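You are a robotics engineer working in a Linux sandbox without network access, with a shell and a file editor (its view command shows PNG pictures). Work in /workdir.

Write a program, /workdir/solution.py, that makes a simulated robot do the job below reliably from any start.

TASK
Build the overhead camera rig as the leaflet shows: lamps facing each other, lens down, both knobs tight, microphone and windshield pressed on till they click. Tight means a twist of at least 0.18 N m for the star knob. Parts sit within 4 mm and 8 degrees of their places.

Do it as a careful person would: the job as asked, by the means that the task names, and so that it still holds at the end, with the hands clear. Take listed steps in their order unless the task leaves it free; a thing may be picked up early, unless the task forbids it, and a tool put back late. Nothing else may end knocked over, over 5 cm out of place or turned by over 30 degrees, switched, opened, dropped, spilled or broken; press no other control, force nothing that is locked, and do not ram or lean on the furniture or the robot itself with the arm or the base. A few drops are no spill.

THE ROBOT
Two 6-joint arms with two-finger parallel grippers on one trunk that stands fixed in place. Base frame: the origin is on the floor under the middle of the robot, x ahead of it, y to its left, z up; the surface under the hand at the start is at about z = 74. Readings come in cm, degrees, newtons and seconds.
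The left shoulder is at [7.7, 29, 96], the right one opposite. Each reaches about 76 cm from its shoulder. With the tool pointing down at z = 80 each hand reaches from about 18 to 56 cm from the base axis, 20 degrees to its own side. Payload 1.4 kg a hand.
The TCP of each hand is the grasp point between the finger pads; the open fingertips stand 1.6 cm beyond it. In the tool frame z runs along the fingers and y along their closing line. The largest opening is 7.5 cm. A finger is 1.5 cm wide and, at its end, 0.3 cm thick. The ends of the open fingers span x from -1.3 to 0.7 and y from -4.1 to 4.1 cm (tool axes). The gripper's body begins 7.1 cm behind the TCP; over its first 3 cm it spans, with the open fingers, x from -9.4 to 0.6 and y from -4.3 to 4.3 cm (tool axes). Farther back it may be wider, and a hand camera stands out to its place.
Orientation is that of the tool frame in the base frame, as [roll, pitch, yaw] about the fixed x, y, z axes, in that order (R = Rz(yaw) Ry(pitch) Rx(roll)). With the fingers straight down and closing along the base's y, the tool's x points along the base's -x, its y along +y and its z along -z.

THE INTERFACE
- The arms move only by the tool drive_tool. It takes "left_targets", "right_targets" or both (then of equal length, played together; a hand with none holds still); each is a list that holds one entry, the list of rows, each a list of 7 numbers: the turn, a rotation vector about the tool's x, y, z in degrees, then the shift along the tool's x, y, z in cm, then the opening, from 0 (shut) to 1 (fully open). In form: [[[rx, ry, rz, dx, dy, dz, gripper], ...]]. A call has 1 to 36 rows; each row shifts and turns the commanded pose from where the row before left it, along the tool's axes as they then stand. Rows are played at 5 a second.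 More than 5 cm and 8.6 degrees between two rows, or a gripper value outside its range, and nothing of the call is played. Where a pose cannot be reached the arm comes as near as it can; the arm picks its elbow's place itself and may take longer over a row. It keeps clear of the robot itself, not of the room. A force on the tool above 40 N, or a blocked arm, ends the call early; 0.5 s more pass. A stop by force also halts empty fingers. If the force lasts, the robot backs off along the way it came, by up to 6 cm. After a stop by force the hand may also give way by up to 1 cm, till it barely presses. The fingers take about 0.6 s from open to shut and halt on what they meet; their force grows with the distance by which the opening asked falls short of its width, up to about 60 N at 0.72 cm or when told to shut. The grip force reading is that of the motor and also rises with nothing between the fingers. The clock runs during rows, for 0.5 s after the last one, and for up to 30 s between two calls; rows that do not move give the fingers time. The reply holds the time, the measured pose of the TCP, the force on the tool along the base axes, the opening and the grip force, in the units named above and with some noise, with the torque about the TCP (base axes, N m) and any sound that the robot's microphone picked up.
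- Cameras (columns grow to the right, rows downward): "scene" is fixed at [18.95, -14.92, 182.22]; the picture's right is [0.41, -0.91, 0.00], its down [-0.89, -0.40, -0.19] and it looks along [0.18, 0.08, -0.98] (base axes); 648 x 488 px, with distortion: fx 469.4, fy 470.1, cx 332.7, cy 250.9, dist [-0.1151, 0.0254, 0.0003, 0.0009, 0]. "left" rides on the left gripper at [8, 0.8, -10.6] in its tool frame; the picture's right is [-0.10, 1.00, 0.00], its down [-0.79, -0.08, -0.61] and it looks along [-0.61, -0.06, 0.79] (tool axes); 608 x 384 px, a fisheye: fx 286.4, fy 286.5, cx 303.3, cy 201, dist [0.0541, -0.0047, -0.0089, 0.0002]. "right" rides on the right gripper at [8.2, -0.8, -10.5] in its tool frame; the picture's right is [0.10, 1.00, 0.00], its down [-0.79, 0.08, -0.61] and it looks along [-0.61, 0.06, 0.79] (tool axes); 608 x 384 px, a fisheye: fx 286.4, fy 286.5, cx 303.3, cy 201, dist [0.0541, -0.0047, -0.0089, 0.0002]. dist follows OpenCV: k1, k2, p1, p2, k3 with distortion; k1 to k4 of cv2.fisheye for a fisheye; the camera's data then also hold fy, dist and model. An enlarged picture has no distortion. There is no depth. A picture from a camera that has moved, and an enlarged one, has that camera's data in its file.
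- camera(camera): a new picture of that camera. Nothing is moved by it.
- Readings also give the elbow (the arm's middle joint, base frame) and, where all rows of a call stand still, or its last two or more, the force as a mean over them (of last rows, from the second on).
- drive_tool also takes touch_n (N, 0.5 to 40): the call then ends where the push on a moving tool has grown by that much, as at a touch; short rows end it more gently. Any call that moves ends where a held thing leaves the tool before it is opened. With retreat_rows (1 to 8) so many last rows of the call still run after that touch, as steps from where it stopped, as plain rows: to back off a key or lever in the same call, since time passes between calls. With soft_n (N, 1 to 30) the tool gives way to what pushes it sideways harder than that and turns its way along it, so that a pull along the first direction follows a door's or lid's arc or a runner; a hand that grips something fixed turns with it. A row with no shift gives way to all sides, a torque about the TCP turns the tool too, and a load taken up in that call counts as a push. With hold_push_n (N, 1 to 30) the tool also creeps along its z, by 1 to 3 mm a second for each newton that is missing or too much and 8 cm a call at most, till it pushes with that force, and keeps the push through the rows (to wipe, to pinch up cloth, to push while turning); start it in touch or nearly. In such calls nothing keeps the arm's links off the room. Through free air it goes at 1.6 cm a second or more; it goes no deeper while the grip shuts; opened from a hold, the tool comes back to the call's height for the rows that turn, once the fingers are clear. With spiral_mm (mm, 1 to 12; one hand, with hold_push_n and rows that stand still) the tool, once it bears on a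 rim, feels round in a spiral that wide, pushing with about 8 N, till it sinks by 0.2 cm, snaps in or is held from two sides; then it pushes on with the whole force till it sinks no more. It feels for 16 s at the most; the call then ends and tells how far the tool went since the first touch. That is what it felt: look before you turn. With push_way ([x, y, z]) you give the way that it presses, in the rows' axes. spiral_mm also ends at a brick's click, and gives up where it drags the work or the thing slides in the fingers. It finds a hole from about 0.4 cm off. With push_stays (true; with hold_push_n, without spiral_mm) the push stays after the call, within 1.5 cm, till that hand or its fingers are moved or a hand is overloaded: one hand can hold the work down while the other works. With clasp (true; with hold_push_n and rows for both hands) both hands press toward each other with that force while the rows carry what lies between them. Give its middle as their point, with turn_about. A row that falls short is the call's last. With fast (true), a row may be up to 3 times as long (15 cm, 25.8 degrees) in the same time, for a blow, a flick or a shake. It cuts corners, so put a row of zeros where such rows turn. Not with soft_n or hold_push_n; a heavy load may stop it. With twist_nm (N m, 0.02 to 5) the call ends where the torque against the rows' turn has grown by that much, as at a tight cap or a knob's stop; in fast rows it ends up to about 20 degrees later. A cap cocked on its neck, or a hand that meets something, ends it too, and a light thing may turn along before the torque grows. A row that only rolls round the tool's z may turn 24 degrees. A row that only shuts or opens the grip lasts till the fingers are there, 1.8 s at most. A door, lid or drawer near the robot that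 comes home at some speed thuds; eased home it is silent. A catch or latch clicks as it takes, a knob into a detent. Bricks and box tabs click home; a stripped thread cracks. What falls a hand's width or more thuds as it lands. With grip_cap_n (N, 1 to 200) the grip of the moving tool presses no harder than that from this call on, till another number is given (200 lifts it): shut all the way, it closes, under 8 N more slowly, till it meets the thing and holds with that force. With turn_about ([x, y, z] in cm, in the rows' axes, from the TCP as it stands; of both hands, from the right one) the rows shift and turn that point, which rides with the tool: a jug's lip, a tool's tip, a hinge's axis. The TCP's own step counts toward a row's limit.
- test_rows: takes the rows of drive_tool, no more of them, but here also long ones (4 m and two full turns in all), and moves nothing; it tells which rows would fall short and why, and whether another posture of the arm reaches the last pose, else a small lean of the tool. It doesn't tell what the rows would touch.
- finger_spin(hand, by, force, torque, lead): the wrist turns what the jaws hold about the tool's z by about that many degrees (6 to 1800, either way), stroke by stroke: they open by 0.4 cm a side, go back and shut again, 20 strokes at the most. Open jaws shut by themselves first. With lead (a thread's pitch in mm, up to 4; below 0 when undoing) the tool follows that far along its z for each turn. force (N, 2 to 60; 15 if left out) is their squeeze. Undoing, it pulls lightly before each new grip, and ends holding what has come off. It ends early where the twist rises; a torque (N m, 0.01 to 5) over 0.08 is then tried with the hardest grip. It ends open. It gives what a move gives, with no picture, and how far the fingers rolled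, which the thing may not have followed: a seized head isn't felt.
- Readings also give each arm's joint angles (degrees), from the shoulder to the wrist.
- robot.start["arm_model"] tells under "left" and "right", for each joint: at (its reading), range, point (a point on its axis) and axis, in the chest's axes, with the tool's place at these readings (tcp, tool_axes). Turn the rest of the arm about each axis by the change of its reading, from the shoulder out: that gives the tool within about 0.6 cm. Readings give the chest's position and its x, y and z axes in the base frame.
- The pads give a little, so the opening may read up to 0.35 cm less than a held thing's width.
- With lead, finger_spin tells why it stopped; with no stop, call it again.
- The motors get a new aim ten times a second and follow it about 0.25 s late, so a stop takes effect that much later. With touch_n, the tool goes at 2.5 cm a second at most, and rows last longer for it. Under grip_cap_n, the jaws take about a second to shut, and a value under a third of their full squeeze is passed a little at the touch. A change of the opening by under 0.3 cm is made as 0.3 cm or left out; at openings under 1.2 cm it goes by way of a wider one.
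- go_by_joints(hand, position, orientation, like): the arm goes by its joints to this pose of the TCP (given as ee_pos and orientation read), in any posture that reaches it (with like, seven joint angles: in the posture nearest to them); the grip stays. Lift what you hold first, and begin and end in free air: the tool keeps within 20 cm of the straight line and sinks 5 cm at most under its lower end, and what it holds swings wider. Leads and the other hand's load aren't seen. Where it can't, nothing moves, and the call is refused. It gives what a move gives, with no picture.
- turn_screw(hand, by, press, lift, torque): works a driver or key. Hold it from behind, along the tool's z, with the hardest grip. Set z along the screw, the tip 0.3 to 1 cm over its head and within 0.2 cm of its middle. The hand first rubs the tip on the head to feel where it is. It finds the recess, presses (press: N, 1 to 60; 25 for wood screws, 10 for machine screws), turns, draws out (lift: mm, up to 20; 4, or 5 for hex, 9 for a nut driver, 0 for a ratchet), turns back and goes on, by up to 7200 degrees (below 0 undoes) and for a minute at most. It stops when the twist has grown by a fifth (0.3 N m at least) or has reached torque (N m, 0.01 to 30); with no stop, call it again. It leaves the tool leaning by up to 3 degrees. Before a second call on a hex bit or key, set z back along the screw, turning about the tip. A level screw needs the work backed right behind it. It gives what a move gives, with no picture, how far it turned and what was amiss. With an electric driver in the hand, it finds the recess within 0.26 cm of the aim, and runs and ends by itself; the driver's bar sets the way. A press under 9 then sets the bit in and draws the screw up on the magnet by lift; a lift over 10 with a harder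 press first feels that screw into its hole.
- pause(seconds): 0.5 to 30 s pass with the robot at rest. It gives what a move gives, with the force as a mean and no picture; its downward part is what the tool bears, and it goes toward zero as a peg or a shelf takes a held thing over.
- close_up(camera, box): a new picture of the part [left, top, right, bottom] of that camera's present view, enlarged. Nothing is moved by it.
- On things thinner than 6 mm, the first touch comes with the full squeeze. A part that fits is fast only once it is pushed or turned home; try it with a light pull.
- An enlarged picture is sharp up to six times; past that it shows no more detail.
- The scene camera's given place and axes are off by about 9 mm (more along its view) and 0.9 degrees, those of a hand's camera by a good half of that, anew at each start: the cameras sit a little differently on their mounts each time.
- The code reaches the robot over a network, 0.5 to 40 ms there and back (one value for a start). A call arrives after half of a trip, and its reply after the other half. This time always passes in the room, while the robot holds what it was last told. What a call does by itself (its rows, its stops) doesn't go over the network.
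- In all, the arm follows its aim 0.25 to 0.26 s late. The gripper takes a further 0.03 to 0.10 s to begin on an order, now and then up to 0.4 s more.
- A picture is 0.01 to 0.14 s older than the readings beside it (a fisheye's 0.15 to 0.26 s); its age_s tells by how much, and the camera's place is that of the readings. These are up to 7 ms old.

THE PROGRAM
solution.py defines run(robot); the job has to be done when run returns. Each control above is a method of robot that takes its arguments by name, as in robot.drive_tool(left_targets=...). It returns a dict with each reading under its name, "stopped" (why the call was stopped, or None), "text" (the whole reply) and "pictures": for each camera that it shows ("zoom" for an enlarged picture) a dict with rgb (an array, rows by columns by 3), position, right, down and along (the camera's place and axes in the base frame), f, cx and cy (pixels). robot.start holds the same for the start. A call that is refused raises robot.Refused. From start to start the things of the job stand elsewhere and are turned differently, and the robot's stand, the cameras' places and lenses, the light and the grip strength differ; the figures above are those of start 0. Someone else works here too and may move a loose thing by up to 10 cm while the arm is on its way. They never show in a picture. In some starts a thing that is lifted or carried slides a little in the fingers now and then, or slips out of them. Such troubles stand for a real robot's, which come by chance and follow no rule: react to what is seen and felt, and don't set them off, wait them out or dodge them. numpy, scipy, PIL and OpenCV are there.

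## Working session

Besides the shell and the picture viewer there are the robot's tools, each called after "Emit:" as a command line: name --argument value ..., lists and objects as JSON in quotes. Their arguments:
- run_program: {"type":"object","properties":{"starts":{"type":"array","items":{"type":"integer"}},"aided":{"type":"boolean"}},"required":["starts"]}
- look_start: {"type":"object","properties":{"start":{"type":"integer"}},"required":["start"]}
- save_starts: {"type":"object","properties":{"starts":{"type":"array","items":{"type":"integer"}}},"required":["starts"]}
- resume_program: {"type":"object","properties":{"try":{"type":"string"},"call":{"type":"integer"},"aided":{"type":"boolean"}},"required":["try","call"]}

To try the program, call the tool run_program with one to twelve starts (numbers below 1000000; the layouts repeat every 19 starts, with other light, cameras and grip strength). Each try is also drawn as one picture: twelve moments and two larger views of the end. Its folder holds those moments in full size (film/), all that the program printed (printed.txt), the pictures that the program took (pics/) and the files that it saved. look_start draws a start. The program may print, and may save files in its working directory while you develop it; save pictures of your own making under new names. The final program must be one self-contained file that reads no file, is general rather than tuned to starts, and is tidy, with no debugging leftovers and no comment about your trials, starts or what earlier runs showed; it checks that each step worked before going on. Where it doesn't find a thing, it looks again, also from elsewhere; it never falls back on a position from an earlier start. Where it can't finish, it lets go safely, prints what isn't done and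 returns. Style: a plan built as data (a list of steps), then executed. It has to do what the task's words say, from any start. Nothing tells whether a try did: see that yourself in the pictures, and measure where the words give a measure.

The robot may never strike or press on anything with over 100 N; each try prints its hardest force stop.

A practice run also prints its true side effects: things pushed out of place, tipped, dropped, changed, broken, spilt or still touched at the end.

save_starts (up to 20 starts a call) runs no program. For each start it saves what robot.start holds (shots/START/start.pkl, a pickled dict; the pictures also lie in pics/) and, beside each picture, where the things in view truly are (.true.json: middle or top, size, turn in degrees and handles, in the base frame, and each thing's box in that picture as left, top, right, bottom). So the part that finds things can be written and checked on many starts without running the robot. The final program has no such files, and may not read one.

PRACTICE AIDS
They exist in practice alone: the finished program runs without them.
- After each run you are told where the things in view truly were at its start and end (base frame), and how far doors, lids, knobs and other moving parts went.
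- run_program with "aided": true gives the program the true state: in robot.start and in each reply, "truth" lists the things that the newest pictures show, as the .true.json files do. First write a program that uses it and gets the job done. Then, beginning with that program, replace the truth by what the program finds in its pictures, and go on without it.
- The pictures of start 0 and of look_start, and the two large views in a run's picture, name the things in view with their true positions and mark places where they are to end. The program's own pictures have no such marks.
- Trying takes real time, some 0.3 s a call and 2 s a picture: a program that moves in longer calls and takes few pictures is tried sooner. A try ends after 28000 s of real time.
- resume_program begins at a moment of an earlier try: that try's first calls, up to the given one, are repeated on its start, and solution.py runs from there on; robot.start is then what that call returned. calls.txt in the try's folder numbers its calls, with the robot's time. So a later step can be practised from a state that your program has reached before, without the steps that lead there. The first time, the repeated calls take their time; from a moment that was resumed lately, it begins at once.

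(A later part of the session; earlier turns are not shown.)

```bash
cd /workdir && sed -n 1529,1941p solution.py
```

```text
# ------------------------------------------------------------------------------------- robot

class Driver:
    """Moves the arms and takes pictures."""

    def __init__(self, robot):
        self.robot = robot
        self.arms = [Arm(name, robot.start) for name in ('left', 'right')]
        self.scene = Scene(self.arms)
        self.clicks = 0

    def play(self, arm, aims, **options):
        """Gives the motors one aim after another, in rows. Tells why they were stopped, if they were."""
        rows, reached = [], [arm.aim]
        for aim in aims:
            step = delta(reached[-1], aim)
            for remaining in range(int(max(length(step[:3]) / 4.8, length(step[3:]) / 8.4)) + 1, 0, -1):
                step = delta(reached[-1], aim) / remaining
                shift, turning = step[:3].round(2), step[3:].round(1)
                reached.append(reached[-1] @ motion([*shift, *turning]))
                rows.append(np.r_[turning, shift, arm.opening].tolist())
        for some in np.array_split(np.arange(len(rows)), (len(rows) + 35) // 36):
            reply = self.robot.drive_tool(**{arm.name + '_targets': [[rows[i] for i in some]]}, **options)
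            arm.aim = reached[some[-1] + 1]
            self.clicks += reply['text'].count('snap')
            for each in self.arms:
                each.read(reply)
            if reply['stopped']:
                return reply['stopped']
        return None

    def follow(self, arm, angles, pace, **options):
        """Leads the motors' aim through a close series of joint angles, at most `pace` cm a row, and rests there."""
        angles = np.vstack([joints_for(arm.side, arm.aim), angles])
        poses = links(arm.side, angles)[-1]
        steps = delta(poses[:-1], poses[1:])
        rows = np.r_[0, np.cumsum(np.maximum(length(steps[:, :3]) / pace, length(steps[:, 3:]) / min(8, 3 * pace)))]
        stops = np.r_[np.linspace(0, rows[-1], int(rows[-1]) + 2)[1:], rows[-1], rows[-1]]
        angles = np.stack([np.interp(stops, rows, joint) for joint in angles.T], -1)
        return self.play(arm, links(arm.side, angles)[-1], **options)

    def glide(self, arm, angles, pace):
        """Moves through free air, with each joint's aim as far ahead as its friction needs."""
        arm.feel_free()
        last = angles[-1] - angles[-20]
        lead = np.where(np.abs(last) > FRICTION / 8, FRICTION * np.sign(last), arm.lead)
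        if stopped := self.follow(arm, angles + lead, pace):
            raise Mishap('the arm was stopped: ' + stopped)

    def travel(self, arm, goal):
        """Brings the arm to the joint angles `goal` by a free way."""
        for tolerance in (1, 1.5, 2, 3):
            miss = delta(arm.true_pose(goal), arm.true_pose(arm.q))
            if length(miss[:3]) < tolerance and length(miss[3:]) < 2.5 * tolerance:
                return
            arm.correct(arm.bent_pose())
            arm.located = False
            path, margin = plan_path(self.scene, arm, goal)
            self.glide(arm, np.vstack([np.linspace(a, b, 60) for a, b in zip(path, path[1:])]), 1.6 * margin)
            arm.feel_free()
        raise Mishap('the arm does not get there')

    def make_room(self, arm):
        """Moves the arm a little away from the other one, if they are close."""
        q = arm.q + np.vstack([np.zeros(6), np.random.default_rng(0).normal(size=(400, 6))]) * 2 / SWEEP
        room = [self.scene.clearance(arm, each, arm.gap, load=arm.held, other_arm=False)
                for each in (q, (q + arm.q) / 2)]
        distance = apart(arm.balls(q, arm.gap, arm.held), self.scene.other(arm).bulk())
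        gain = (distance - distance[0]) * (np.min(room, 0) > MARGIN) * (arm.slack(q) > 3)
        if distance[0] < 7 and gain.max() > 1:
            self.glide(arm, np.linspace(arm.q, q[gain.argmax()], 20), 2.5)

    def line(self, arm, T):
        """Joint angles along the straight line from the tool to the true pose T."""
        return arm.solve(arm.tool.T @ motion(np.linspace(0, 1, 20)[:, None] * delta(arm.tool.T, T)))

    def slide(self, arm, T, pace=1.0):
        arm.feel_free()
        self.glide(arm, self.line(arm, T), pace)

    def settle(self, arm, T, tolerance=.1, pace=1.0):
        """Slides to T, or onto something just short of it, and makes up for what the soft joints leave over."""
        overrun = 0
        for _ in range(4):
            start = arm.tool.T[:3, 3]
            self.slide(arm, T, pace)
            arm.feel_free()
            miss = T[:3, 3] - arm.tool.T[:3, 3]
            overrun += miss
            if length(miss * [1, 1, .5]) < tolerance and length(delta(T, arm.tool.T)[3:]) < 10 * tolerance:
                return
            if length(miss) > np.clip(3 * length(arm.tool.T[:3, 3] - start), .4, 1.7):
                self.slide(arm, pose(-overrun) @ arm.tool.T)
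                arm.feel_free()
                break
        if length(miss) > .85:
            self.scene.shunned.append(T)
            raise Mishap('the hand has met something')

    def bear(self, arm, T, point, force):
        """The motors' aim with which the tool, held at the true pose T, exerts a force at a point."""
        q = arm.solve(T)
        return q + joint_torques(arm.side, q, point, force) * (1 / STIFFNESS + arm.errors[12:18])

    def press(self, arm, T, point, force):
        """Presses straight down. Aiming the tool lower instead would make the soft wrist shove sideways."""
        way = arm.solve(raised(-1)(T)) - arm.solve(T)
        aim = self.bear(arm, T, point, -force * UP) + np.where(np.abs(way) > .15, FRICTION * np.sign(way), arm.lead)
        return self.follow(arm, np.linspace(joints_for(arm.side, arm.aim), aim, 20), 1.2)

    def rub(self, arm, poses, point, forces, **options):
        """Takes the tool through a series of poses, one a row, while it exerts a force or a series of them."""
        way = np.diff(arm.solve(poses), axis=0, prepend=[arm.q])
        aims = [self.bear(arm, T, point, force) for T, force in zip(poses, np.broadcast_to(forces, (len(poses), 3)))]
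        aims = links(arm.side, aims + FRICTION * np.clip(way / .05, -1, 1))[-1]
        return self.play(arm, [*aims, aims[-1], aims[-1]], **options)

    def relax(self, arm):
        """Takes the strain off the arm where it stands. If the arm just goes along, it had none."""
        for _ in range(2):
            ahead = arm.strain / STIFFNESS
            if np.abs(ahead).max() > .5:
                self.follow(arm, np.linspace(joints_for(arm.side, arm.aim), arm.solve(arm.tool.T), 20), 2.5)
                if arm.strain / STIFFNESS @ ahead > .7 * ahead @ ahead:
                    arm.feel_free()

    def open_to(self, arm, gap):
        arm.opening = min(gap / FULL_GAP, 1.0)
        self.play(arm, [arm.aim])

    def shut(self, arm, force):
        arm.opening = 0.0
        self.play(arm, [arm.aim] * 3, grip_cap_n=force)

    def look(self, arm, points=None):
        """A view from the arm's camera; a close one if there are points to be shown."""
        screen = self.scene.other(arm).screen()
        if points is None:
            return View(self.robot.camera(camera=arm.name)['pictures'][arm.name], arm, screen)
        pixels = arm.pixels(points)
        middle, half = (pixels.min(0) + pixels.max(0)) / 2, np.clip(np.ptp(pixels, axis=0).max() / 2, 45, 185)
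        middle = np.clip(middle, half, arm.lens.size - half)
        region = np.r_[middle - half, middle + half].astype(int).tolist()
        return View(self.robot.close_up(camera=arm.name, box=region)['pictures']['zoom'], arm, screen)


# Joint angles, alike for both arms: where an arm waits and watches, and from where it surveys the table.
PARK = np.array([-5, -10, 94, 76, 84, -35.0])
ASIDE = np.array([-25, 7, 82, 76, 70, -50.0])
SURVEY = np.array([ASIDE, (-24, -24, 114, 77, 88, 10), (-8, -24, 114, 75, 70, 18), (14, -27, 115, 76, 90, 3),
                   (17, -19, 111, 57, 84, -6), (38, 5, 83, 78, 90, 10), (42, 28, 55, 78, 100, 45),
                   (8, 25, 62, 76, 85, -25), PARK])


class Surveyor(Driver):
    """Finds out where things are, and where the arms truly are."""

    def __init__(self, robot):
        super().__init__(robot)
        self.rig, self.surveys, self.stale, self.last_goal = None, 0, False, np.eye(4)
        self.letdowns = []      # where a close look did not show the kind of thing that was expected
        self.falls = []         # where each kind of thing that has slipped from a hand may have landed
        self.foreign = np.False_    # where on the floor plan there are things that are no parts of the rig

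    def all_of(self, kind):
        return [thing for thing in self.scene.things if thing.kind is kind]

    def sight_fingers(self, arm):
        """Measures how the camera sits on the hand."""
        tips = apply(arm.tool.T, box((-3, 1), 9, (-2, 1.6)))
        for points, reaches in ((None, (1.6, 1, .6, .3, .1)), (tips, (.2, .1, .05))):
            prior = {arm.camera: spread(arm.camera, (.4, .3, .7), .4, arm.camera.world)}
            result = fit([self.look(arm, points)], [arm.fingers], [], prior, reaches)
        if result.support[arm.fingers] < .5:
            arm.camera.T = arm.given_mount
            return
        arm.mount_sighting = arm.camera.T, result.covariance(arm.camera) + np.diag([.03] * 3 + [.1] * 3) ** 2

    def sight_rig(self, wide):
        """Where the rig is seen from a wide view and a close one; and the camera's pose on it, with its covariance."""
        T = spot_rig(wide)
        if T is None:
            return None
        rig, close = Thing(BASE, T), self.look(wide.arm, apply(T, BASE.shape.bounds)).freeze()
        result = fit([close], [rig], [], {close.camera: spread(close.camera, 2, 3)}, (.3, .15, .08, .05))
        relative = inv(T) @ close.camera.T
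        return (T, relative, result.covariance(close.camera)) if result.support[rig] > .45 else None

    def survey(self):
        """Looks the table over from many sides, calibrates the arms, and finds whatever is not yet known.

        Each further survey looks from other places."""
        views, sightings = [], []
        places = SURVEY + min(self.surveys, 1) * np.random.default_rng(self.surveys).uniform(-8, 8, SURVEY.shape)
        self.surveys += 1
        arms = [arm for arm in self.arms if arm.held is None or arm.held.shape.radius < 6]
        for arm in arms:
            self.travel(arm, PARK)
        for arm in arms:
            for q in places:
                room = min(arm.slack(q), self.scene.clearance(arm, q, arm.gap, load=arm.held))
                if self.surveys > 1 and room < MARGIN:
                    continue
                self.travel(arm, q)
                if arm.mount_sighting is None:
                    self.sight_fingers(arm)
                view = self.look(arm).freeze()
                view.classes = classify(view, self.arms)
                views.append(view)
                if self.rig is None and (sighting := self.sight_rig(view)):
                    sightings.append((view, *sighting))
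            self.travel(arm, PARK)
        if self.rig is None:
            self.calibrate(sightings)
        for view in views:
            view.camera.T = view.arm.camera_pose(view.q, view.arm.errors)
        self.take_stock(Evidence(views, self.rig, self.foreign))
        self.stale = False

    def calibrate(self, sightings):
        """Places the rig, and fits the arms to it."""
        if len(sightings) < 4:
            raise Mishap('the base of the rig is not found')
        x, y, yaw = np.median([(*T[:2, 3], np.arctan2(T[1, 0], T[0, 0])) for _, T, _, _ in sightings], 0)
        self.rig = Thing(BASE, at(x, y, TABLE) @ rz(np.degrees(yaw)))
        self.scene.things.append(self.rig)
        for _ in range(3):
            self.rig.T = at(*-np.mean([arm.errors[:2] for arm in self.arms], 0)) @ self.rig.T
            for arm in self.arms:
                arm.sightings = [(view.q, self.rig.T @ relative, covariance)
                                 for view, _, relative, covariance in sightings if view.arm is arm]
                arm.learn()

    def take_stock(self, evidence):
        """Forgets the loose things that are not where they were, and searches for all that are missing."""
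        self.follow_rig(evidence)
        for thing in [thing for thing in self.scene.things if thing.stance in (on_table, propped, in_slot)]:
            was = thing.T
            if self.match(evidence, thing, [was]) < .35:
                self.lose(thing)
            elif length(delta(was, thing.T)[:3]) < .5:
                thing.T = was
        for thing in self.scene.things:
            evidence.take(thing)
        for i, kind in enumerate(INVENTORY):
            if len(self.all_of(kind)) <= INVENTORY[:i].count(kind) and (thing := self.search(evidence, kind)):
                self.scene.things.append(thing)
                evidence.take(thing)
        height, bare = evidence.clutter()
        self.scene.furnish(height, bare)
        if len(self.scene.things) > len(INVENTORY):
            self.foreign = ndimage.binary_dilation(height > 0, iterations=2)

    def follow_rig(self, evidence):
        """Finds the rig anew if it has been moved."""
        found = Thing(BASE, self.rig.T, None, on_table)
        views = evidence.best_views(found.middle)
        parts = [thing for thing in self.scene.things if thing is not self.rig]
        poses = chain([found.T], (T for view in views if (T := spot_rig(view)) is not None))
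        result, _ = best_fit(views, [found], parts, {}, (1.2, .7, .4, .2, .1), poses, enough=.5)
        shift = delta(self.rig.T, found.T) * [1, 1, 0, 0, 0, 1]
        if result.support[found] > .5 and length(shift * [1, 1, 0, 0, 0, .3]) > .7:
            self.rig.T = self.rig.T @ motion(shift)

    def match(self, evidence, thing, poses):
        """Fits a thing to the survey's views from the best of some poses, and tells how well they bear it out."""
        views = evidence.best_views(thing.middle)
        result, rivals = best_fit(views, [thing], self.scene.things, {}, (1.2, .7, .4, .2, .1), poses)
        thing.rivals = (rivals or thing.rivals)[:4]
        return result.support[thing]

    def candidates(self, evidence, kind):
        """Things of a kind where there may be one, each with a score and its likely poses; the best come first."""
        for block in self.all_of(BLOCK_OF.get(kind)):
            filled = [thing.T[0, 3] for thing in self.scene.things if thing.parent is block]
            yield from [(1, Thing(kind, slot, block, in_slot), [slot])
                        for slot in SLOTS if all(abs(x - slot[0, 3]) > 1 for x in filled)]
        guesses = [*evidence.guesses(kind), *[(.5, [T]) for other, T in self.falls if other is kind]]
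        yield from [(score, Thing(kind, poses[0], None, on_table), poses)
                    for score, poses in sorted(guesses, key=lambda guess: -guess[0]) if score > .35]

    def search(self, evidence, kind):
        """The best match for a kind of thing among all that is not yet accounted for, or None.

        A thing that has gone missing may lean on another. That counts for less, since it fits by chance more easily."""
        best, merit = None, 0
        for score, thing, poses in self.candidates(evidence, kind):
            if .8 * score < merit:
                break
            support = self.match(evidence, thing, poses)
            if thing.parent is None and .25 < support < .66 and (support + .15) * score > merit:
                support = self.match(evidence, thing, thing.variants())
            if thing.parent is None and .12 < support < .7 and .65 * score > max(merit, .35) and self.foreign.any():
                leaning = Thing(kind, thing.T, None, propped)
                better = self.match(evidence, leaning, thing.leanings()) - .45 / kind.shape.radius
                if better > max(support, .48):
                    thing, support = leaning, better
            score *= .6 ** sum(other is kind and length(spot - thing.middle) < 3 for other, spot in self.letdowns)
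            if support > .3 and score * support > merit and not any(map(thing.within, self.scene.things)):
                best, merit = thing, score * support
        return best

    def bodies(self):
        return self.scene.things + [part for arm in self.arms for part in (arm.fingers, arm.palm)]

    def reach(self, arm, T):
        """Brings the tool to the true pose T, once the other arm has made room."""
        other, self.last_goal = self.scene.other(arm), T
        arm.correct(arm.bent_pose())
        for rest in (PARK, ASIDE):
            self.travel(other, rest)
            if apart(arm.balls(arm.solve(T), arm.gap, arm.held), other.bulk()) > 6:
                break
        try:
            self.travel(arm, arm.solve(T))
        except Mishap:
            self.scene.shunned.append(T)
            raise

    def watch(self, arm, points, elsewhere=False):
        """Brings the arm to where its camera has a good view of the points, if there is such a place."""
        q = plan_lookout(self.scene, arm, points, elsewhere)
        if q is not None:
            with suppress(Mishap):
                self.travel(arm, q)

    def locate(self, view):
        """Corrects a hand's pose by what a wide view shows of the rig, and refines the arm's calibration."""
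        arm, view = view.arm, copy(view).freeze()
        prior = {view.camera: 6 * arm.uncertainty(np.eye(4))}
        result = fit([view], [self.rig], self.bodies(), prior, (1.4, .8, .4, .2, .1))
        if result.support[self.rig] > .55:
            arm.sightings.append((arm.q, view.camera.T, result.covariance(view.camera)))
            arm.learn()
            arm.correct(view.camera.T @ inv(arm.camera.T))
        arm.located = True

    def shown_to(self, arm, regions):
        """Those of the regions that lie in the open before the arm's camera."""
        eye, screen = arm.camera.world[:3, 3], self.scene.other(arm).screen()
        return [points for points in regions if arm.lens.shows(arm.pixels(points.mean(0)), 20)
                and length(points.mean(0) - eye) < 50 and not screened(eye, points, screen).all()]

    def measure(self, things, regions, reaches, poses, enough=1.0):
        """Fits things, and the hands' poses, to views of some regions. Gives None if the first thing is not seen."""
        thing, things, views = things[0], list(dict.fromkeys([*things, self.rig])), []
        for arm in self.arms:
            if arm.held is thing or self.shown_to(arm, regions):
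                views.append(self.look(arm))
                if not arm.located:
                    self.locate(views[-1])
                views += [self.look(arm, points) for points in self.shown_to(arm, regions)]
        if not views:
            return None
        priors = {view.arm.tool: view.arm.uncertainty(inv(view.arm.camera.T)) for view in views}
        priors.update({other: other.stance(other) for other in things[1:] if other.stance})
        before = {frame: frame.T for frame in (thing, *priors)}
        result, _ = best_fit(views, things, self.bodies(), priors, reaches, poses, enough)
        if result.clearest[thing] < .5:
            for frame, T in before.items():
                frame.T = T
            return None
        for arm in self.arms:
            arm.correct(arm.tool.T)
        return result

    def lose(self, thing):
        """Forgets a thing, and all that stands on it, so that it is searched for anew."""
        self.scene.things = [other for other in self.scene.things if not other.rides_on(thing)]
        self.stale = True
        thing.attach(None)
        for arm in self.arms:
            if arm.held is thing:
                arm.held = None
                self.falls.append((thing.kind, thing.fallen()))

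    def doubt(self, thing):
        """Forgets a thing that is not as it seemed, so that other places are favoured in the next search."""
        self.letdowns.append((thing.kind, thing.middle))
        self.lose(thing.parent if thing.stance is in_slot else thing)

    def sees(self, arm, thing):
        """Whether a thing lies before the arm's camera, with little of it hidden by other things."""
        eye, points = arm.camera.world[:3, 3], apply(thing.world, thing.shape.corners)
        others = [other for other in self.scene.things if not thing.rides_on(other)]
        clear = cast(others, eye, unit(points - eye))[0] > length(points - eye) - .5
        return clear.mean() > .6 and bool(self.shown_to(arm, [thing.region]))

    def confirm(self, arm, thing, again=False):
        """Looks closely whether a loose thing is still where it was, and refines its pose.

        If the arm's view is blocked, the other one looks. If neither can, only a thing just seen is taken on trust."""
        if not self.sees(arm, thing):
            self.watch(self.scene.other(arm), thing.region)
        things, reaches = [thing] + [thing.parent] * (thing.parent is not None), (1, .5, .25, .12, .06)
        result = self.measure(things, [thing.region], reaches, [thing.T, *thing.rivals])
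        if not result and again and not any(self.sees(each, thing) for each in self.arms):
            return
        if thing.parent is None and not (result and result.clearest[thing] > .62):
            result = self.measure(things, [thing.region], (1.6, *reaches), thing.variants())
        if not result:
            self.doubt(thing)
            raise Mishap(f'the {thing.kind.name} is no longer where it was')
        thing.rivals = []


THREAD, FULL_TURN = .6, 2160    # how far a knob goes down its stud, and how far it turns on the way
FIRST_TURN = 45                 # by which its thread is made to catch
LOBE, NUDGE = 60, 9             # the angle between its lobes, and the steps by which it is tightened
TIGHT = .32                     # N m as read: the twist that is asked for, and a margin for the wrist's friction
KNOB_GAP = 4.3
```

```bash
cd /workdir && sed -n 1942,2296p solution.py
```

```text
def sunk(thing, seat):
    """How far a part is in its seat's mouth, or in the least entered of its mouths."""
    return thing.kind.depth - apply(inv(seat.world) @ thing.world, [(x, 0, 0) for x in thing.kind.mouths])[:, 2].max()


def has_entered(thing, seat):
    T = inv(seat.world) @ thing.world
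    return sunk(thing, seat) > thing.kind.lead and length(T[:2, 3]) < .35 and angle_between(T[:3, 2], UP) < 3


def mouth_regions(thing, seat):
    """What has to be seen to line a part up with its seat."""
    top = delta(seat.world, thing.world)[2] + min(thing.shape.high[2], 9)
    return [apply(seat.world @ at(x), box(6, 6, (thing.kind.depth - 2, top))) for x in thing.kind.mouths]


def centred(hold):
    """A like hold of a knob, with its axis through the middle of the pads and the fingertips well above its foot."""
    hold = pose(-apply(hold, [-.2, 0, .85])) @ hold
    return raised(.6 - apply(hold, FINGERTIP)[:, 2].min())(hold)


class Fitter(Surveyor):
    """Takes parts, sets them down and puts them in their seats."""

    def grasp(self, thing, leg):
        arm, grasp = leg.arm, inv(thing.world) @ leg.pick
        self.open_to(arm, leg.gap)
        self.reach(arm, backed(standoff(thing.shape, leg.hold, leg.gap))(leg.pick))
        self.confirm(arm, thing, again=True)
        pick = nearest_pose(thing.world @ thing.kind.symmetries @ grasp, leg.pick)
        if length(delta(leg.pick, pick)[:3]) > 1.2 or length(delta(leg.pick, pick)[3:]) > 12:
            raise Mishap(f'the {thing.kind.name} has shifted')
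        if leg.width > FULL_GAP - .6:
            self.straddle(arm, thing, pick)
        else:
            self.settle(arm, pick, .13, 1.5)
        if thing.flat:
            self.press(arm, raised(-.2)(pick), thing.middle, 1.5)
        self.shut(arm, thing.kind.squeeze)
        if abs(arm.gap - leg.width + .15) > min(.55, .6 * leg.width):
            self.withdraw(arm, thing, min(leg.gap, arm.gap + RELEASE))
            raise Mishap(f'the fingers missed the {thing.kind.name}')
        if thing.stance is on_table:
            thing.origins = [thing.T]
        arm.held, thing.hold = thing, leg.hold
        thing.parent, thing.T, thing.stance = arm.tool, inv(leg.hold), in_hand

    def straddle(self, arm, thing, pick):
        """Gets the fingers round a part that barely fits between them: one goes down first and shoves it along."""
        options = []
        for side in 1, -1:
            out, tip = side * pick[:3, 1], pose(apply(pick, [0, side * FULL_GAP / 2, 1.6]))
            poses = np.array([tip @ motion([*shift * out + up * UP, *tilt * np.cross(UP, out)]) @ inv(tip) @ pick
                              for shift, up, tilt in ((.5, .25, 9), (-.5, .25, 9), (-.7, 0, 0))])
            q = arm.solve(poses)
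            options.append((min(arm.slack(q).min(), 4 * self.scene.clearance(arm, q, FULL_GAP, [thing]).min()), poses))
        beside, *onward = max(options, key=lambda option: option[0])[1]
        self.settle(arm, beside, .13, 1.5)
        for T in onward:
            self.settle(arm, T, .25, .5)

    def lift(self, arm, height=LIFT):
        self.relax(arm)
        arm.held.entered = False
        self.slide(arm, raised(height)(arm.tool.T))

    def check_hold(self, arm, guides=(), regions=None, anew=True):
        """Measures how the part sits in the hand, and tells how well the things are seen that it is lined up with.

        When it is measured anew, it may have slid or swivelled a long way."""
        thing, sight, down = arm.held, unit(arm.camera.T[:3, 3]), -arm.tool.T[2, :3]
        things, regions = [thing, *guides], regions or [thing.region]
        starts = [pose(depth * sight) @ thing.T for depth in (0, .5, -.5, 1, -1)]
        drops = 0, 1.2, 2.4, -1.2, *np.arange(3.6, thing.shape.high[2] / 3, 1.2)
        starts += [pose(drop * down) @ ry(angle) @ thing.T for drop in drops for angle in (0, 15, -15, 30, -30)]
        result = None if anew else self.measure(things, regions, (.4, .15, .06, .04), starts[:5], enough=.4)
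        if not result or result.poorest[thing] < .25:
            result = self.measure(things, regions, (1.2, .7, .4, .2, .1, .05), starts, enough=.62)
        if not result or arm.gap < .1:
            raise Mishap(f'the {thing.kind.name} is not seen in the hand')
        return min((result.clearest[guide] for guide in guides), default=1)

    def best_pose(self, arm, poses, ways, short=0):
        """Of like poses for the held part, the one that suits the arm best and leaves the other arm's view free.

        If need be, the part may stay `short` of it."""
        thing, gap = arm.held, arm.gap + RELEASE
        ways = ways + ways_out(thing.shape, inv(thing.T), gap, len(poses))
        in_view = 2 * (arm.side * (poses @ inv(thing.T))[:, 1, 2]).clip(0)
        for height in 0, short:
            cost = self.scene.rate(arm, raised(height)(poses) @ inv(thing.T), gap, ways, [thing])
            if np.isfinite(cost).any():
                return poses[(cost + in_view).argmin()]
        raise Mishap(f'the {thing.kind.name} cannot be put there as it is held')

    def withdraw(self, arm, thing, gap):
        """Opens the fingers to a gap, or wider where there is room, and backs away from a thing."""
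        way, gaps = self.line(arm, backed(APPROACH)(arm.tool.T)), np.minimum(gap + np.array([1.4, .7, 0]), FULL_GAP)
        room = np.array([self.scene.clearance(arm, way, each, [thing], other_arm=False).min() for each in gaps])
        gap = gaps[np.argmax(room > min(.3, room[-1] - .1))]
        self.open_to(arm, gap)
        self.slide(arm, backed(standoff(thing.shape, inv(thing.world) @ arm.tool.T, gap))(arm.tool.T), 1.5)

    def let_go(self, arm, parent, stance):
        self.relax(arm)
        thing, arm.held = arm.held, None
        thing.attach(parent)
        thing.stance = stance
        self.withdraw(arm, thing, arm.gap + RELEASE + .15)

    def set_down(self, arm, places):
        """Puts the held part down in the best of some poses."""
        thing = arm.held
        place = self.best_pose(arm, combine(places, thing.kind.few_symmetries), [raised(LIFT)])
        self.reach(arm, raised(LIFT)(place) @ inv(thing.T))
        self.watch(self.scene.other(arm), thing.region)
        with suppress(Mishap):
            self.check_hold(arm)
        self.settle(arm, raised(.5)(place) @ inv(thing.T), .2)
        self.press(arm, raised(-.15)(place) @ inv(thing.T), thing.middle, .5)
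        self.let_go(arm, None, on_table)
        thing.T = place

    def put_aside(self, arm, anyhow):
        """Sets the held part down in a way that it can lie. Failing that, it may be set down anyhow."""
        thing = arm.held
        with suppress(Mishap):
            return self.set_down(arm, stopovers(self.scene, thing) + thing.origins)
        if arm.held and anyhow:
            self.set_down(arm, combine(at(z=[0, .7, 1.4]), stopovers(self.scene, thing, ry([180, 150, 210]) @ thing.T)))

    def watch_seat(self, arm, seat, elsewhere=False):
        """Has the other arm's camera watch the seat of the held part."""
        kind = arm.held.kind
        mouths = [apply(seat.world @ at(x), box(2.5, 2.5, (kind.depth, kind.depth + 2.5))) for x in kind.mouths]
        self.watch(self.scene.other(arm), np.vstack(mouths), elsewhere)

    def sight_seat(self, arm, seat, guides, anew=False):
        """Measures the held part against its seat, and gives the shift and the turn by which it is off."""
        for needed in (.5, .4, .35):
            if self.check_hold(arm, guides, mouth_regions(arm.held, seat), anew or needed < .5) > needed:
                return delta(seat.world, arm.held.world)
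            self.watch_seat(arm, seat, elsewhere=True)
        self.stale = True
        raise Mishap(f'the seat of the {arm.held.kind.name} is not where it was')

    def hover(self, arm, seat, height, tolerance):
        """Holds the part at a height over its seat's mouth. `seat` is a frame on the thing that takes the part."""
        self.settle(arm, raised(arm.held.kind.depth + height)(seat.world) @ inv(arm.held.T), tolerance)

    def line_up(self, arm, seat, guides):
        """Brings the held part just over its seat, till sight and the motors' readings agree on where it is."""
        for height in (.9, .6, .6):
            self.hover(arm, seat, height, .2)
            expected = delta(seat.world, arm.held.world)
            surprise = self.sight_seat(arm, seat, guides) - expected
            if length(surprise[:3]) < .12 and length(surprise[3:]) < 1:
                break

    def sink(self, arm, seat, limit):
        """Lowers the held part along its seat's axis, pressing as hard as needed up to a limit."""
        thing, force, clicks = arm.held, 1.0, self.clicks
        height = delta(seat.world, thing.world)[2]
        for _ in range(30):
            goal = max(height - (.2 if force > 1 else .8), -.1)
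            stopped = self.press(arm, raised(goal)(seat.world) @ inv(thing.T), seat.world[:3, 3], force)
            was, (x, y, height) = height, delta(seat.world, thing.world)[:3]
            if stopped or self.clicks > clicks or np.hypot(x, y) > .4 + .03 * force:
                break
            if was - height < .2 or height < .1:
                if force >= limit or (force > 1 and height < .1 and not thing.kind.clicks):
                    break
                force = min(1.4 * force + 2, limit)
        self.relax(arm)
        if delta(seat.world, thing.world)[2] > height + .25:
            self.press(arm, raised(height)(seat.world) @ inv(thing.T), seat.world[:3, 3], 1)

    def land(self, arm, spot):
        """Sets the held part lightly on a spot of its seat's mouth, and follows it up if it begins to sink."""
        thing, kind = arm.held, arm.held.kind
        self.hover(arm, spot, .35, .1)
        self.press(arm, raised(kind.depth - kind.lead)(spot.world) @ inv(thing.T), spot.world[:3, 3], 1.7)
        deeper = raised(kind.depth - 1.6 * kind.lead)(spot.world) @ inv(thing.T)
        for force in 3, 6:
            if .7 < sunk(thing, spot) / kind.lead < 1.4 and force < kind.push:
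                self.press(arm, deeper, spot.world[:3, 3], force)

    def tip_in(self, arm, seat, attempt):
        """Dips a corner of the held part into its seat, pushes it into the seat's corner and rights the part there."""
        thing, kind, options = arm.held, arm.held.kind, []
        # Per stage: tilt, distance from the walls, height over the rim, push toward each wall and push down.
        stages = [(6, .3, .35, 0, 0), (6, .3, -.45, 0, 1.2), (6, 0, -.45, 2.2, 1.2), (3, 0, -.45, 2.2, 1.7),
                  (0, 0, -.45, 2, 2), (0, 0, -.6, 0, 2)]
        tilt, back, height, side, down = np.vstack([np.linspace(a, b, 5) for a, b in zip(stages, stages[1:])]).T
        for x, y in (1, 1), (-1, -1), (1, -1), (-1, 1):
            corner = pose(np.multiply(kind.corner, [x, y, 1]))
            poses = at(-x * back, -y * back, kind.depth + height) @ corner @ rx(-y * tilt) @ ry(x * tilt) @ inv(corner)
            poses, forces = seat.world @ poses @ inv(thing.T), np.c_[x * side, y * side, -down] @ seat.world[:3, :3].T
            q = arm.solve(poses[[0, 9]])
            room = min(arm.slack(q).min(), 4 * self.scene.clearance(arm, q[0], arm.gap, other_arm=False))
            options.append((room, poses, forces))
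        options.sort(key=lambda option: -option[0])
        _, poses, forces = options[attempt % max(1, sum(option[0] > 2 for option in options))]
        self.settle(arm, poses[0], .15)
        self.rub(arm, poses, seat.world[:3, 3], forces)

    def catch(self, arm, spot, bar):
        """Gives the held knob a first turn on its stud, and tells by a light pull whether the thread has caught.

        If it has, the knob either stays down or takes this end of the bar along."""
        knob, rest = arm.held, bar.T
        poses = spot.world @ at(z=THREAD) @ rz(np.linspace(0, -FIRST_TURN, 7)) @ inv(knob.T)
        self.rub(arm, poses, spot.world[:3, 3], -3 * UP)
        self.lift(arm, 1.2)
        end = delta(bar.world, spot.world)[0]
        tilted = rest @ at(-end) @ ry(-np.degrees([0, .4, .8, 1.2]) / (2 * end)) @ at(end)
        self.measure([bar, knob], mouth_regions(knob, spot), (.4, .15, .06, .04), tilted)
        gap, bar.T = delta(bar.world, knob.world)[2] - bar.shape.high[2], rest
        if gap < THREAD + .55:
            self.press(arm, poses[-1], spot.world[:3, 3], 3)
        return gap < THREAD + .55

    def enter(self, arm, seat, guides):
        """Gets the held part into its seat's mouth, by sight and then by feel."""
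        thing, drift = arm.held, np.zeros(2)
        for attempt in range(12 if thing.kind.corner else 40):
            if attempt % 12 == 8:
                self.watch_seat(arm, seat, elsewhere=True)
            if attempt % 4 == 0:
                self.line_up(arm, seat, guides)
            offset = apply(rz(137.5 * attempt), [.025 * attempt ** .5, 0, 0])[:2]
            spot = Frame(at(*offset - drift), seat)
            if thing.kind.corner:
                self.tip_in(arm, seat, attempt)
            else:
                self.land(arm, spot)
            drift += .3 * (delta(seat.world, thing.world)[:2] - offset).clip(-.3, .3)
            if thing.kind is KNOB:
                thing.entered = self.catch(arm, spot, guides[-1])
            elif sunk(thing, seat) > .75 * thing.kind.lead:
                self.sight_seat(arm, seat, guides)
                thing.entered = has_entered(thing, seat)
            if thing.entered:
                thing.turned = FIRST_TURN
                return
            if sunk(thing, seat) > -.4:
                self.lift(arm, sunk(thing, seat) + .7)
        raise Mishap(f'the {thing.kind.name} does not go into its seat')

    def swing_range(self, arm, knob, seat):
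        """The angles about the seat's axis at which the hand's strokes begin and end."""
        angles = np.arange(-180, 181, 5)
        q = arm.solve(swung(seat.world, angles)(arm.tool.T))
        room = self.scene.clearance(arm, q, KNOB_GAP, [knob])
        blocked = (arm.slack(q) < 1) | (room < min(room[angles == 0] - .25, .1))
        low = angles[blocked & (angles < 0)].max(initial=-185) + 5
        high = angles[blocked & (angles > 0)].min(initial=185) - 5
        stroke = min(high - low if high - low < LOBE else (high - low) // LOBE * LOBE, 3 * LOBE)
        if stroke < 40:
            raise Mishap('there is no room to turn the knob')
        end = np.clip(-stroke, (low + high - stroke) / 2 - 10, (low + high - stroke) / 2 + 10).clip(low, high - stroke)
        return end + stroke, end

    def screw(self, arm, seat, post):
        """Turns the held knob down its stud, stroke by stroke, till it bears a twist of TIGHT, and lets it go.

        A twist that comes sooner than the thread's end counts only if it comes again after fresh grips."""
        self.travel(self.scene.other(arm), PARK)
        knob, arm.held = arm.held, None
        yaw = delta(seat.world, knob.world)[5]
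        hold, yaw = rz(yaw) @ inv(knob.T), yaw + knob.turned
        knob.attach(post)
        knob.stance, (begin, end) = in_seat, self.swing_range(arm, knob, seat)
        angle, resists, stops = 0, False, []

        def on_stud(angles):
            return seat.world @ at(z=THREAD * max(1 - knob.turned / FULL_TURN, 0)) @ rz(angles)

        def swing(to, force, **options):
            """Gives the angle that the hand has got to."""
            poses = on_stud(np.linspace(angle, to, int(abs(to - angle) / 7) + 2)[1:]) @ hold
            self.rub(arm, poses, seat.world[:3, 3], -force * UP, **options)
            return to + delta(seat.world @ rz(to), arm.tool.T @ inv(hold))[5]

        for _ in range(120):
            if angle < end + NUDGE or knob.turned in stops:
                self.relax(arm)
                self.open_to(arm, KNOB_GAP)
                hold = centred(hold)
                angle, resists = swing(begin - 15 * (len(stops) % 3), 0), False
                self.settle(arm, on_stud(angle) @ hold, .2)
                self.shut(arm, 20)
            if resists:
                self.shut(arm, 60)
            if arm.gap < 2.3:
                raise Mishap('the fingers have slipped off the knob')
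            was, angle = angle, swing(angle - NUDGE, 1) if resists else swing(end, 3, twist_nm=.3)
            knob.turned += was - angle
            knob.T = inv(post.world) @ on_stud(yaw - knob.turned)
            if resists and arm.torque[2] > TIGHT and arm.gap > 2.3:
                stops.append(knob.turned)
                if knob.turned > .95 * FULL_TURN or sum(knob.turned - stop < LOBE for stop in stops) > 2:
                    self.relax(arm)
                    return self.withdraw(arm, knob, KNOB_GAP)
            resists = not resists or arm.torque[2] > TIGHT / 2
            if knob.turned > 1.7 * FULL_TURN:
                knob.entered = False
                break
        raise Mishap('the knob does not get tight')

    def shift_grip(self, arm, height):
        """Takes a part that stands in its seat higher up."""
        thing, T = arm.held, arm.held.world
        self.open_to(arm, arm.gap + RELEASE)
        self.settle(arm, raised(height)(arm.tool.T))
        self.shut(arm, thing.kind.squeeze)
        thing.T = inv(arm.tool.T) @ T

    def push_home(self, arm, seat, guides):
        """Pushes the held part down its seat, and tells whether it clicked."""
        thing, kind, clicks = arm.held, arm.held.kind, self.clicks
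        for extra in (1, 1.2, 1.3):
            self.sink(arm, seat, kind.push * extra)
            if kind.clicks and self.clicks > clicks:
                thing.T = inv(arm.tool.T) @ seat.world @ rz(delta(seat.world, thing.world)[5])
                return True
            miss = self.sight_seat(arm, seat, guides)
            if sunk(thing, seat) < kind.depth / 2 and not has_entered(thing, seat):
                self.lift(arm, sunk(thing, seat) + 1)
                raise Mishap(f'the {kind.name} does not go home')
            too_deep = apply(thing.hold, FINGERTIP)[:, 2].min() - apply(inv(thing.T), FINGERTIP)[:, 2].min()
            if .15 < miss[2] < too_deep and extra < 1.3:
                self.shift_grip(arm, too_deep)
            elif miss[2] < .25 and not kind.clicks:
                break
        return False

    def inspect(self, thing, seat, guides):
        """Whether a part that has been let go sits in its seat. In doubt, it is looked at again from elsewhere."""
        home, seen = inv(thing.parent.world) @ seat.world, False
        for arm in None, *self.arms:
            if arm:
                self.watch(arm, thing.region, elsewhere=True)
            if self.measure([thing, *guides], [thing.region], (.5, .25, .12, .06), [home, home @ at(z=.5), thing.T]):
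                miss, seen = delta(seat.world, thing.world), True
                thing.entered = has_entered(thing, seat)
                if length(miss[:3] * [1, 1, .75]) < .27 and length(miss[3:5 if thing.kind.round else 6]) < 4:
                    return True
        if not seen:
            self.lose(thing)
        return False


# ---------------------------------------------------------------------------------- the plan
```

```bash
cd /workdir && sed -n 2296,2533p solution.py
```

```text
# ---------------------------------------------------------------------------------- the plan

@dataclass(eq=False)
class Step:
    name: str
    kind: Kind
    on: tuple           # the part that takes it, or the two that it spans
    place: np.ndarray   # its pose there
    guides: tuple = ()  # further parts that it is lined up with


PLAN = [
    Step('microphone', MICROPHONE, ('base',), at(6.75, -7, 1.65)),
    Step('windshield', WINDSHIELD, ('microphone',), at(z=3.8)),
    Step('right lamp', LAMP, ('base',), at(-5.5, -12, 1.65)),
    Step('left lamp', LAMP, ('base',), at(-5.5, 12, 1.65) @ rz(180)),
    Step('blue filter', BLUE_FILTER, ('right lamp',), at(0, .82, 4.1)),
    Step('orange filter', ORANGE_FILTER, ('left lamp',), at(0, .82, 4.1)),
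    Step('right post', POST, ('base',), at(1.94, -13, 1.65)),
    Step('left post', POST, ('base',), at(1.94, 13, 1.65)),
    Step('cross bar', BAR, ('right post', 'left post'), at(z=15)),
    Step('right knob', KNOB, ('right post',), at(z=16), ('cross bar',)),
    Step('left knob', KNOB, ('left post',), at(z=16), ('cross bar',)),
    Step('cradle', CRADLE, ('cross bar',), at()),
    Step('camera', CAMERA, ('cradle',), at(z=.4)),
]


ATTEMPTS = 8


class Builder(Fitter):
    """Carries out the plan."""

    def __init__(self, robot):
        super().__init__(robot)
        self.begun, self.built = {}, {}

    def undone(self, steps):
        return [step for step in steps if step.name not in self.built]

    def part_for(self, step):
        """The loose part that the step has begun on, else the rightmost of its kind: that side comes first."""
        loose = [thing for thing in self.all_of(step.kind) if thing not in self.built.values()]
        if self.begun.get(step) in loose:
            return self.begun[step]
        return min(loose, key=lambda thing: (thing in self.begun.values(), thing.world[1, 3]), default=None)

    def seat_for(self, step):
        places = [Frame(step.place, self.built.get(name, self.rig)) for name in step.on]
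        return Span(*places) if len(places) == 2 else places[0]

    def nearest_seat(self, step, T):
        """The step's seat, turned whichever way suits a part at the pose T."""
        place = self.seat_for(step)
        return Frame(inv(place.world) @ nearest_pose(seat_poses(step.kind, place.world), T), place)

    def carrier_for(self, step):
        return self.built.get(step.on[0], self.rig) if len(step.on) == 1 else self.rig

    def guides_for(self, step):
        return [self.built.get(name, self.rig) for name in step.on + step.guides]

    @contextmanager
    def foresee(self, step):
        """Makes the scene, for a while, what it will be when a step is due."""
        things, built = self.scene.things, self.built
        self.built = dict(built)
        for earlier in self.undone(PLAN[:PLAN.index(step)]):
            part = self.part_for(earlier)
            self.built[earlier.name] = Thing(earlier.kind, self.seat_for(earlier).world)
            self.scene.things = [thing for thing in self.scene.things if thing is not part] + [self.built[earlier.name]]
        try:
            yield
        finally:
            self.scene.things, self.built = things, built

    def shut_in(self, step):
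        """The later steps, each with its part, whose parts would be hard to get at once this step is done."""
        def pick_cost(thing, when):
            with self.foresee(when):
                costs = (min(rate_picks(self.scene, arm, thing, askew).cost.min() for arm in self.arms)
                         for askew in range(3))
                return next(filter(np.isfinite, costs), np.inf)

        following = self.undone(PLAN[PLAN.index(step) + 1:])
        for later in following:
            with self.foresee(later):
                thing = self.part_for(later)
            if thing and pick_cost(thing, later) > (now := pick_cost(thing, step) + 4) < pick_cost(thing, following[0]):
                yield later, thing

    def take(self, thing, step, direct=True):
        """Picks up a step's part. Gives the arm if it can seat the part; else it is set down in a better place."""
        if any(arm.held for arm in self.arms):
            raise Mishap('another part is still in the hand')
        near = self.arms[int(thing.middle[1] < 0)]
        self.travel(self.scene.other(near), PARK)
        self.watch(near, thing.region)
        self.confirm(near, thing)
        with self.foresee(step):
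            seat = self.seat_for(step).world
        leg = plan_carry(self.scene, thing, seat, lambda: self.foresee(step), direct)
        if leg.arm is None:
            if direct:
                self.doubt(thing)
            raise Mishap(f'the {step.name} is out of reach')
        height = LIFT + {in_seat: thing.kind.depth, in_slot: 1}.get(thing.stance, 0)
        self.grasp(thing, leg)
        self.begun[step] = thing
        if thing.entered:
            return leg.arm
        self.lift(leg.arm, height)
        if leg.stopover is None:
            return leg.arm
        self.set_down(leg.arm, leg.stopover)
        return None

    def look_in_seat(self, step, thing):
        """Looks whether a part that was lost over its seat has fallen in."""
        seat = self.nearest_seat(step, thing.world)
        if length((thing.world - seat.world)[:2, 3]) < 3:
            thing.T, thing.stance = seat.world, in_seat
            thing.attach(self.carrier_for(step))
            self.scene.things.append(thing)
            self.inspect(thing, seat, self.guides_for(step))

    def review(self, step):
        """Whether the part of a finished step is still in its seat. If it isn't, the step is to be done again."""
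        thing = self.built.pop(step.name)
        thing.stance = in_seat
        if step.kind.clicks or self.inspect(thing, self.nearest_seat(step, thing.world), self.guides_for(step)):
            thing.stance, self.built[step.name] = in_place, thing
        return step.name in self.built

    def fetch(self, step):
        """Gets the step's part into a hand that can seat it."""
        if step in self.begun and self.begun[step] not in self.scene.things:
            self.look_in_seat(step, self.begun[step])
        for _ in range(4):
            if self.stale or self.part_for(step) is None:
                self.survey()
            thing = self.part_for(step)
            if thing is None:
                raise Mishap(f'the {step.name} is not found')
            if arm := next((arm for arm in self.arms if arm.held is thing), None) or self.take(thing, step):
                return arm
        raise Mishap(f'no hold is found for the {step.name}')

    def install(self, step):
        """Puts a step's part in its seat. After a fresh start, it first makes sure of the parts that are to take it."""
        if self.stale and not any(arm.held for arm in self.arms):
            if not all(self.review(earlier) for earlier in PLAN if earlier.name in step.on):
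                return
        arm, kind = self.fetch(step), step.kind
        thing, place, guides = arm.held, self.seat_for(step).world, self.guides_for(step)
        if not thing.entered:
            chosen = self.best_pose(arm, seat_poses(kind, place), seat_ways(kind, place), short=kind.depth / 2)
            self.reach(arm, raised(kind.depth + 2.5)(chosen) @ inv(thing.T))
        seat = self.nearest_seat(step, thing.world)
        self.watch_seat(arm, seat)
        self.sight_seat(arm, seat, guides, anew=True)
        if not thing.entered:
            self.enter(arm, seat, guides)
        if kind is KNOB:
            self.screw(arm, seat, self.carrier_for(step))
        else:
            clicked = self.push_home(arm, seat, guides)
            self.let_go(arm, self.carrier_for(step), in_seat)
            if not (clicked or self.inspect(thing, seat, guides)):
                raise Mishap(f'the {step.name} does not sit right')
        thing.stance, self.built[step.name] = in_place, thing

    def recover(self, afresh, urgent):
        """Gets the hands into free air after a mishap. To begin afresh, it also empties them and has all looked over.

        A part that can't stand by itself is left to fall over only if that is urgent."""
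        self.stale |= afresh
        for arm in self.arms:
            self.relax(arm)
            if arm.held and arm.opening == 0:
                self.shut(arm, arm.held.kind.squeeze)
            if arm.held and arm.gap < .1:
                self.lose(arm.held)
            if arm.held and (arm.held.entered or arm.opening > 0):
                self.let_go(arm, self.rig, in_seat)
            if not arm.held and arm.opening == 0:
                self.open_to(arm, arm.gap + 2)
            if self.scene.clearance(arm, arm.q, arm.gap, load=arm.held) < .5:
                self.slide(arm, raised(2)(arm.tool.T) if arm.held else backed(2.5)(arm.tool.T))
            self.make_room(arm)
            if arm.held and afresh:
                self.put_aside(arm, anyhow=urgent or arm.held.kind not in BLOCK_OF)

    def persist(self, name, action, *arguments, attempts=ATTEMPTS):
        """Tries an action till it works, and tells whether it did."""
        self.scene.shunned = []
        for attempt in range(attempts):
            try:
                action(*arguments)
                return True
            except (Mishap, self.robot.Refused) as mishap:
                print(f'{name}: {mishap}')
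            self.scene.shunned += [self.last_goal] * (attempt > 0)
            with suppress(Mishap, self.robot.Refused):
                self.recover(afresh=attempt % 2 == 1 or attempt == attempts - 1, urgent=attempt > 2)
        return False

    def build(self):
        if not self.rig and not self.persist('survey', self.survey):
            return
        for _ in range(len(PLAN) + 4):
            step = next(iter(self.undone(PLAN)), None)
            if step is None:
                return
            for later, thing in self.shut_in(step):
                self.persist(later.name, self.take, thing, later, False, attempts=1)
            if not self.persist(step.name, self.install, step):
                return

    def finish(self):
        """Leaves the hands empty and clear of everything."""
        for arm in self.arms:
            with suppress(Mishap, self.robot.Refused):
                if arm.held:
                    self.put_aside(arm, anyhow=True)
            with suppress(Mishap, self.robot.Refused):
                if arm.held:
                    self.let_go(arm, None, on_table)
                self.travel(arm, PARK)


def run(robot):
    builder = Builder(robot)
    builder.build()
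    builder.finish()
    undone = [step.name for step in builder.undone(PLAN)]
    print('Not done: ' + ', '.join(undone) if undone else 'The rig is built.')
```

```bash
cd /workdir && cp solution.py tmp/final_a.py && rm -rf tmp/src_050 && cp -r dev/src tmp/src_050 && md5sum solution.py
```

```text
0dc38c8be8b67f573e3d7516589bc7ab  solution.py
```

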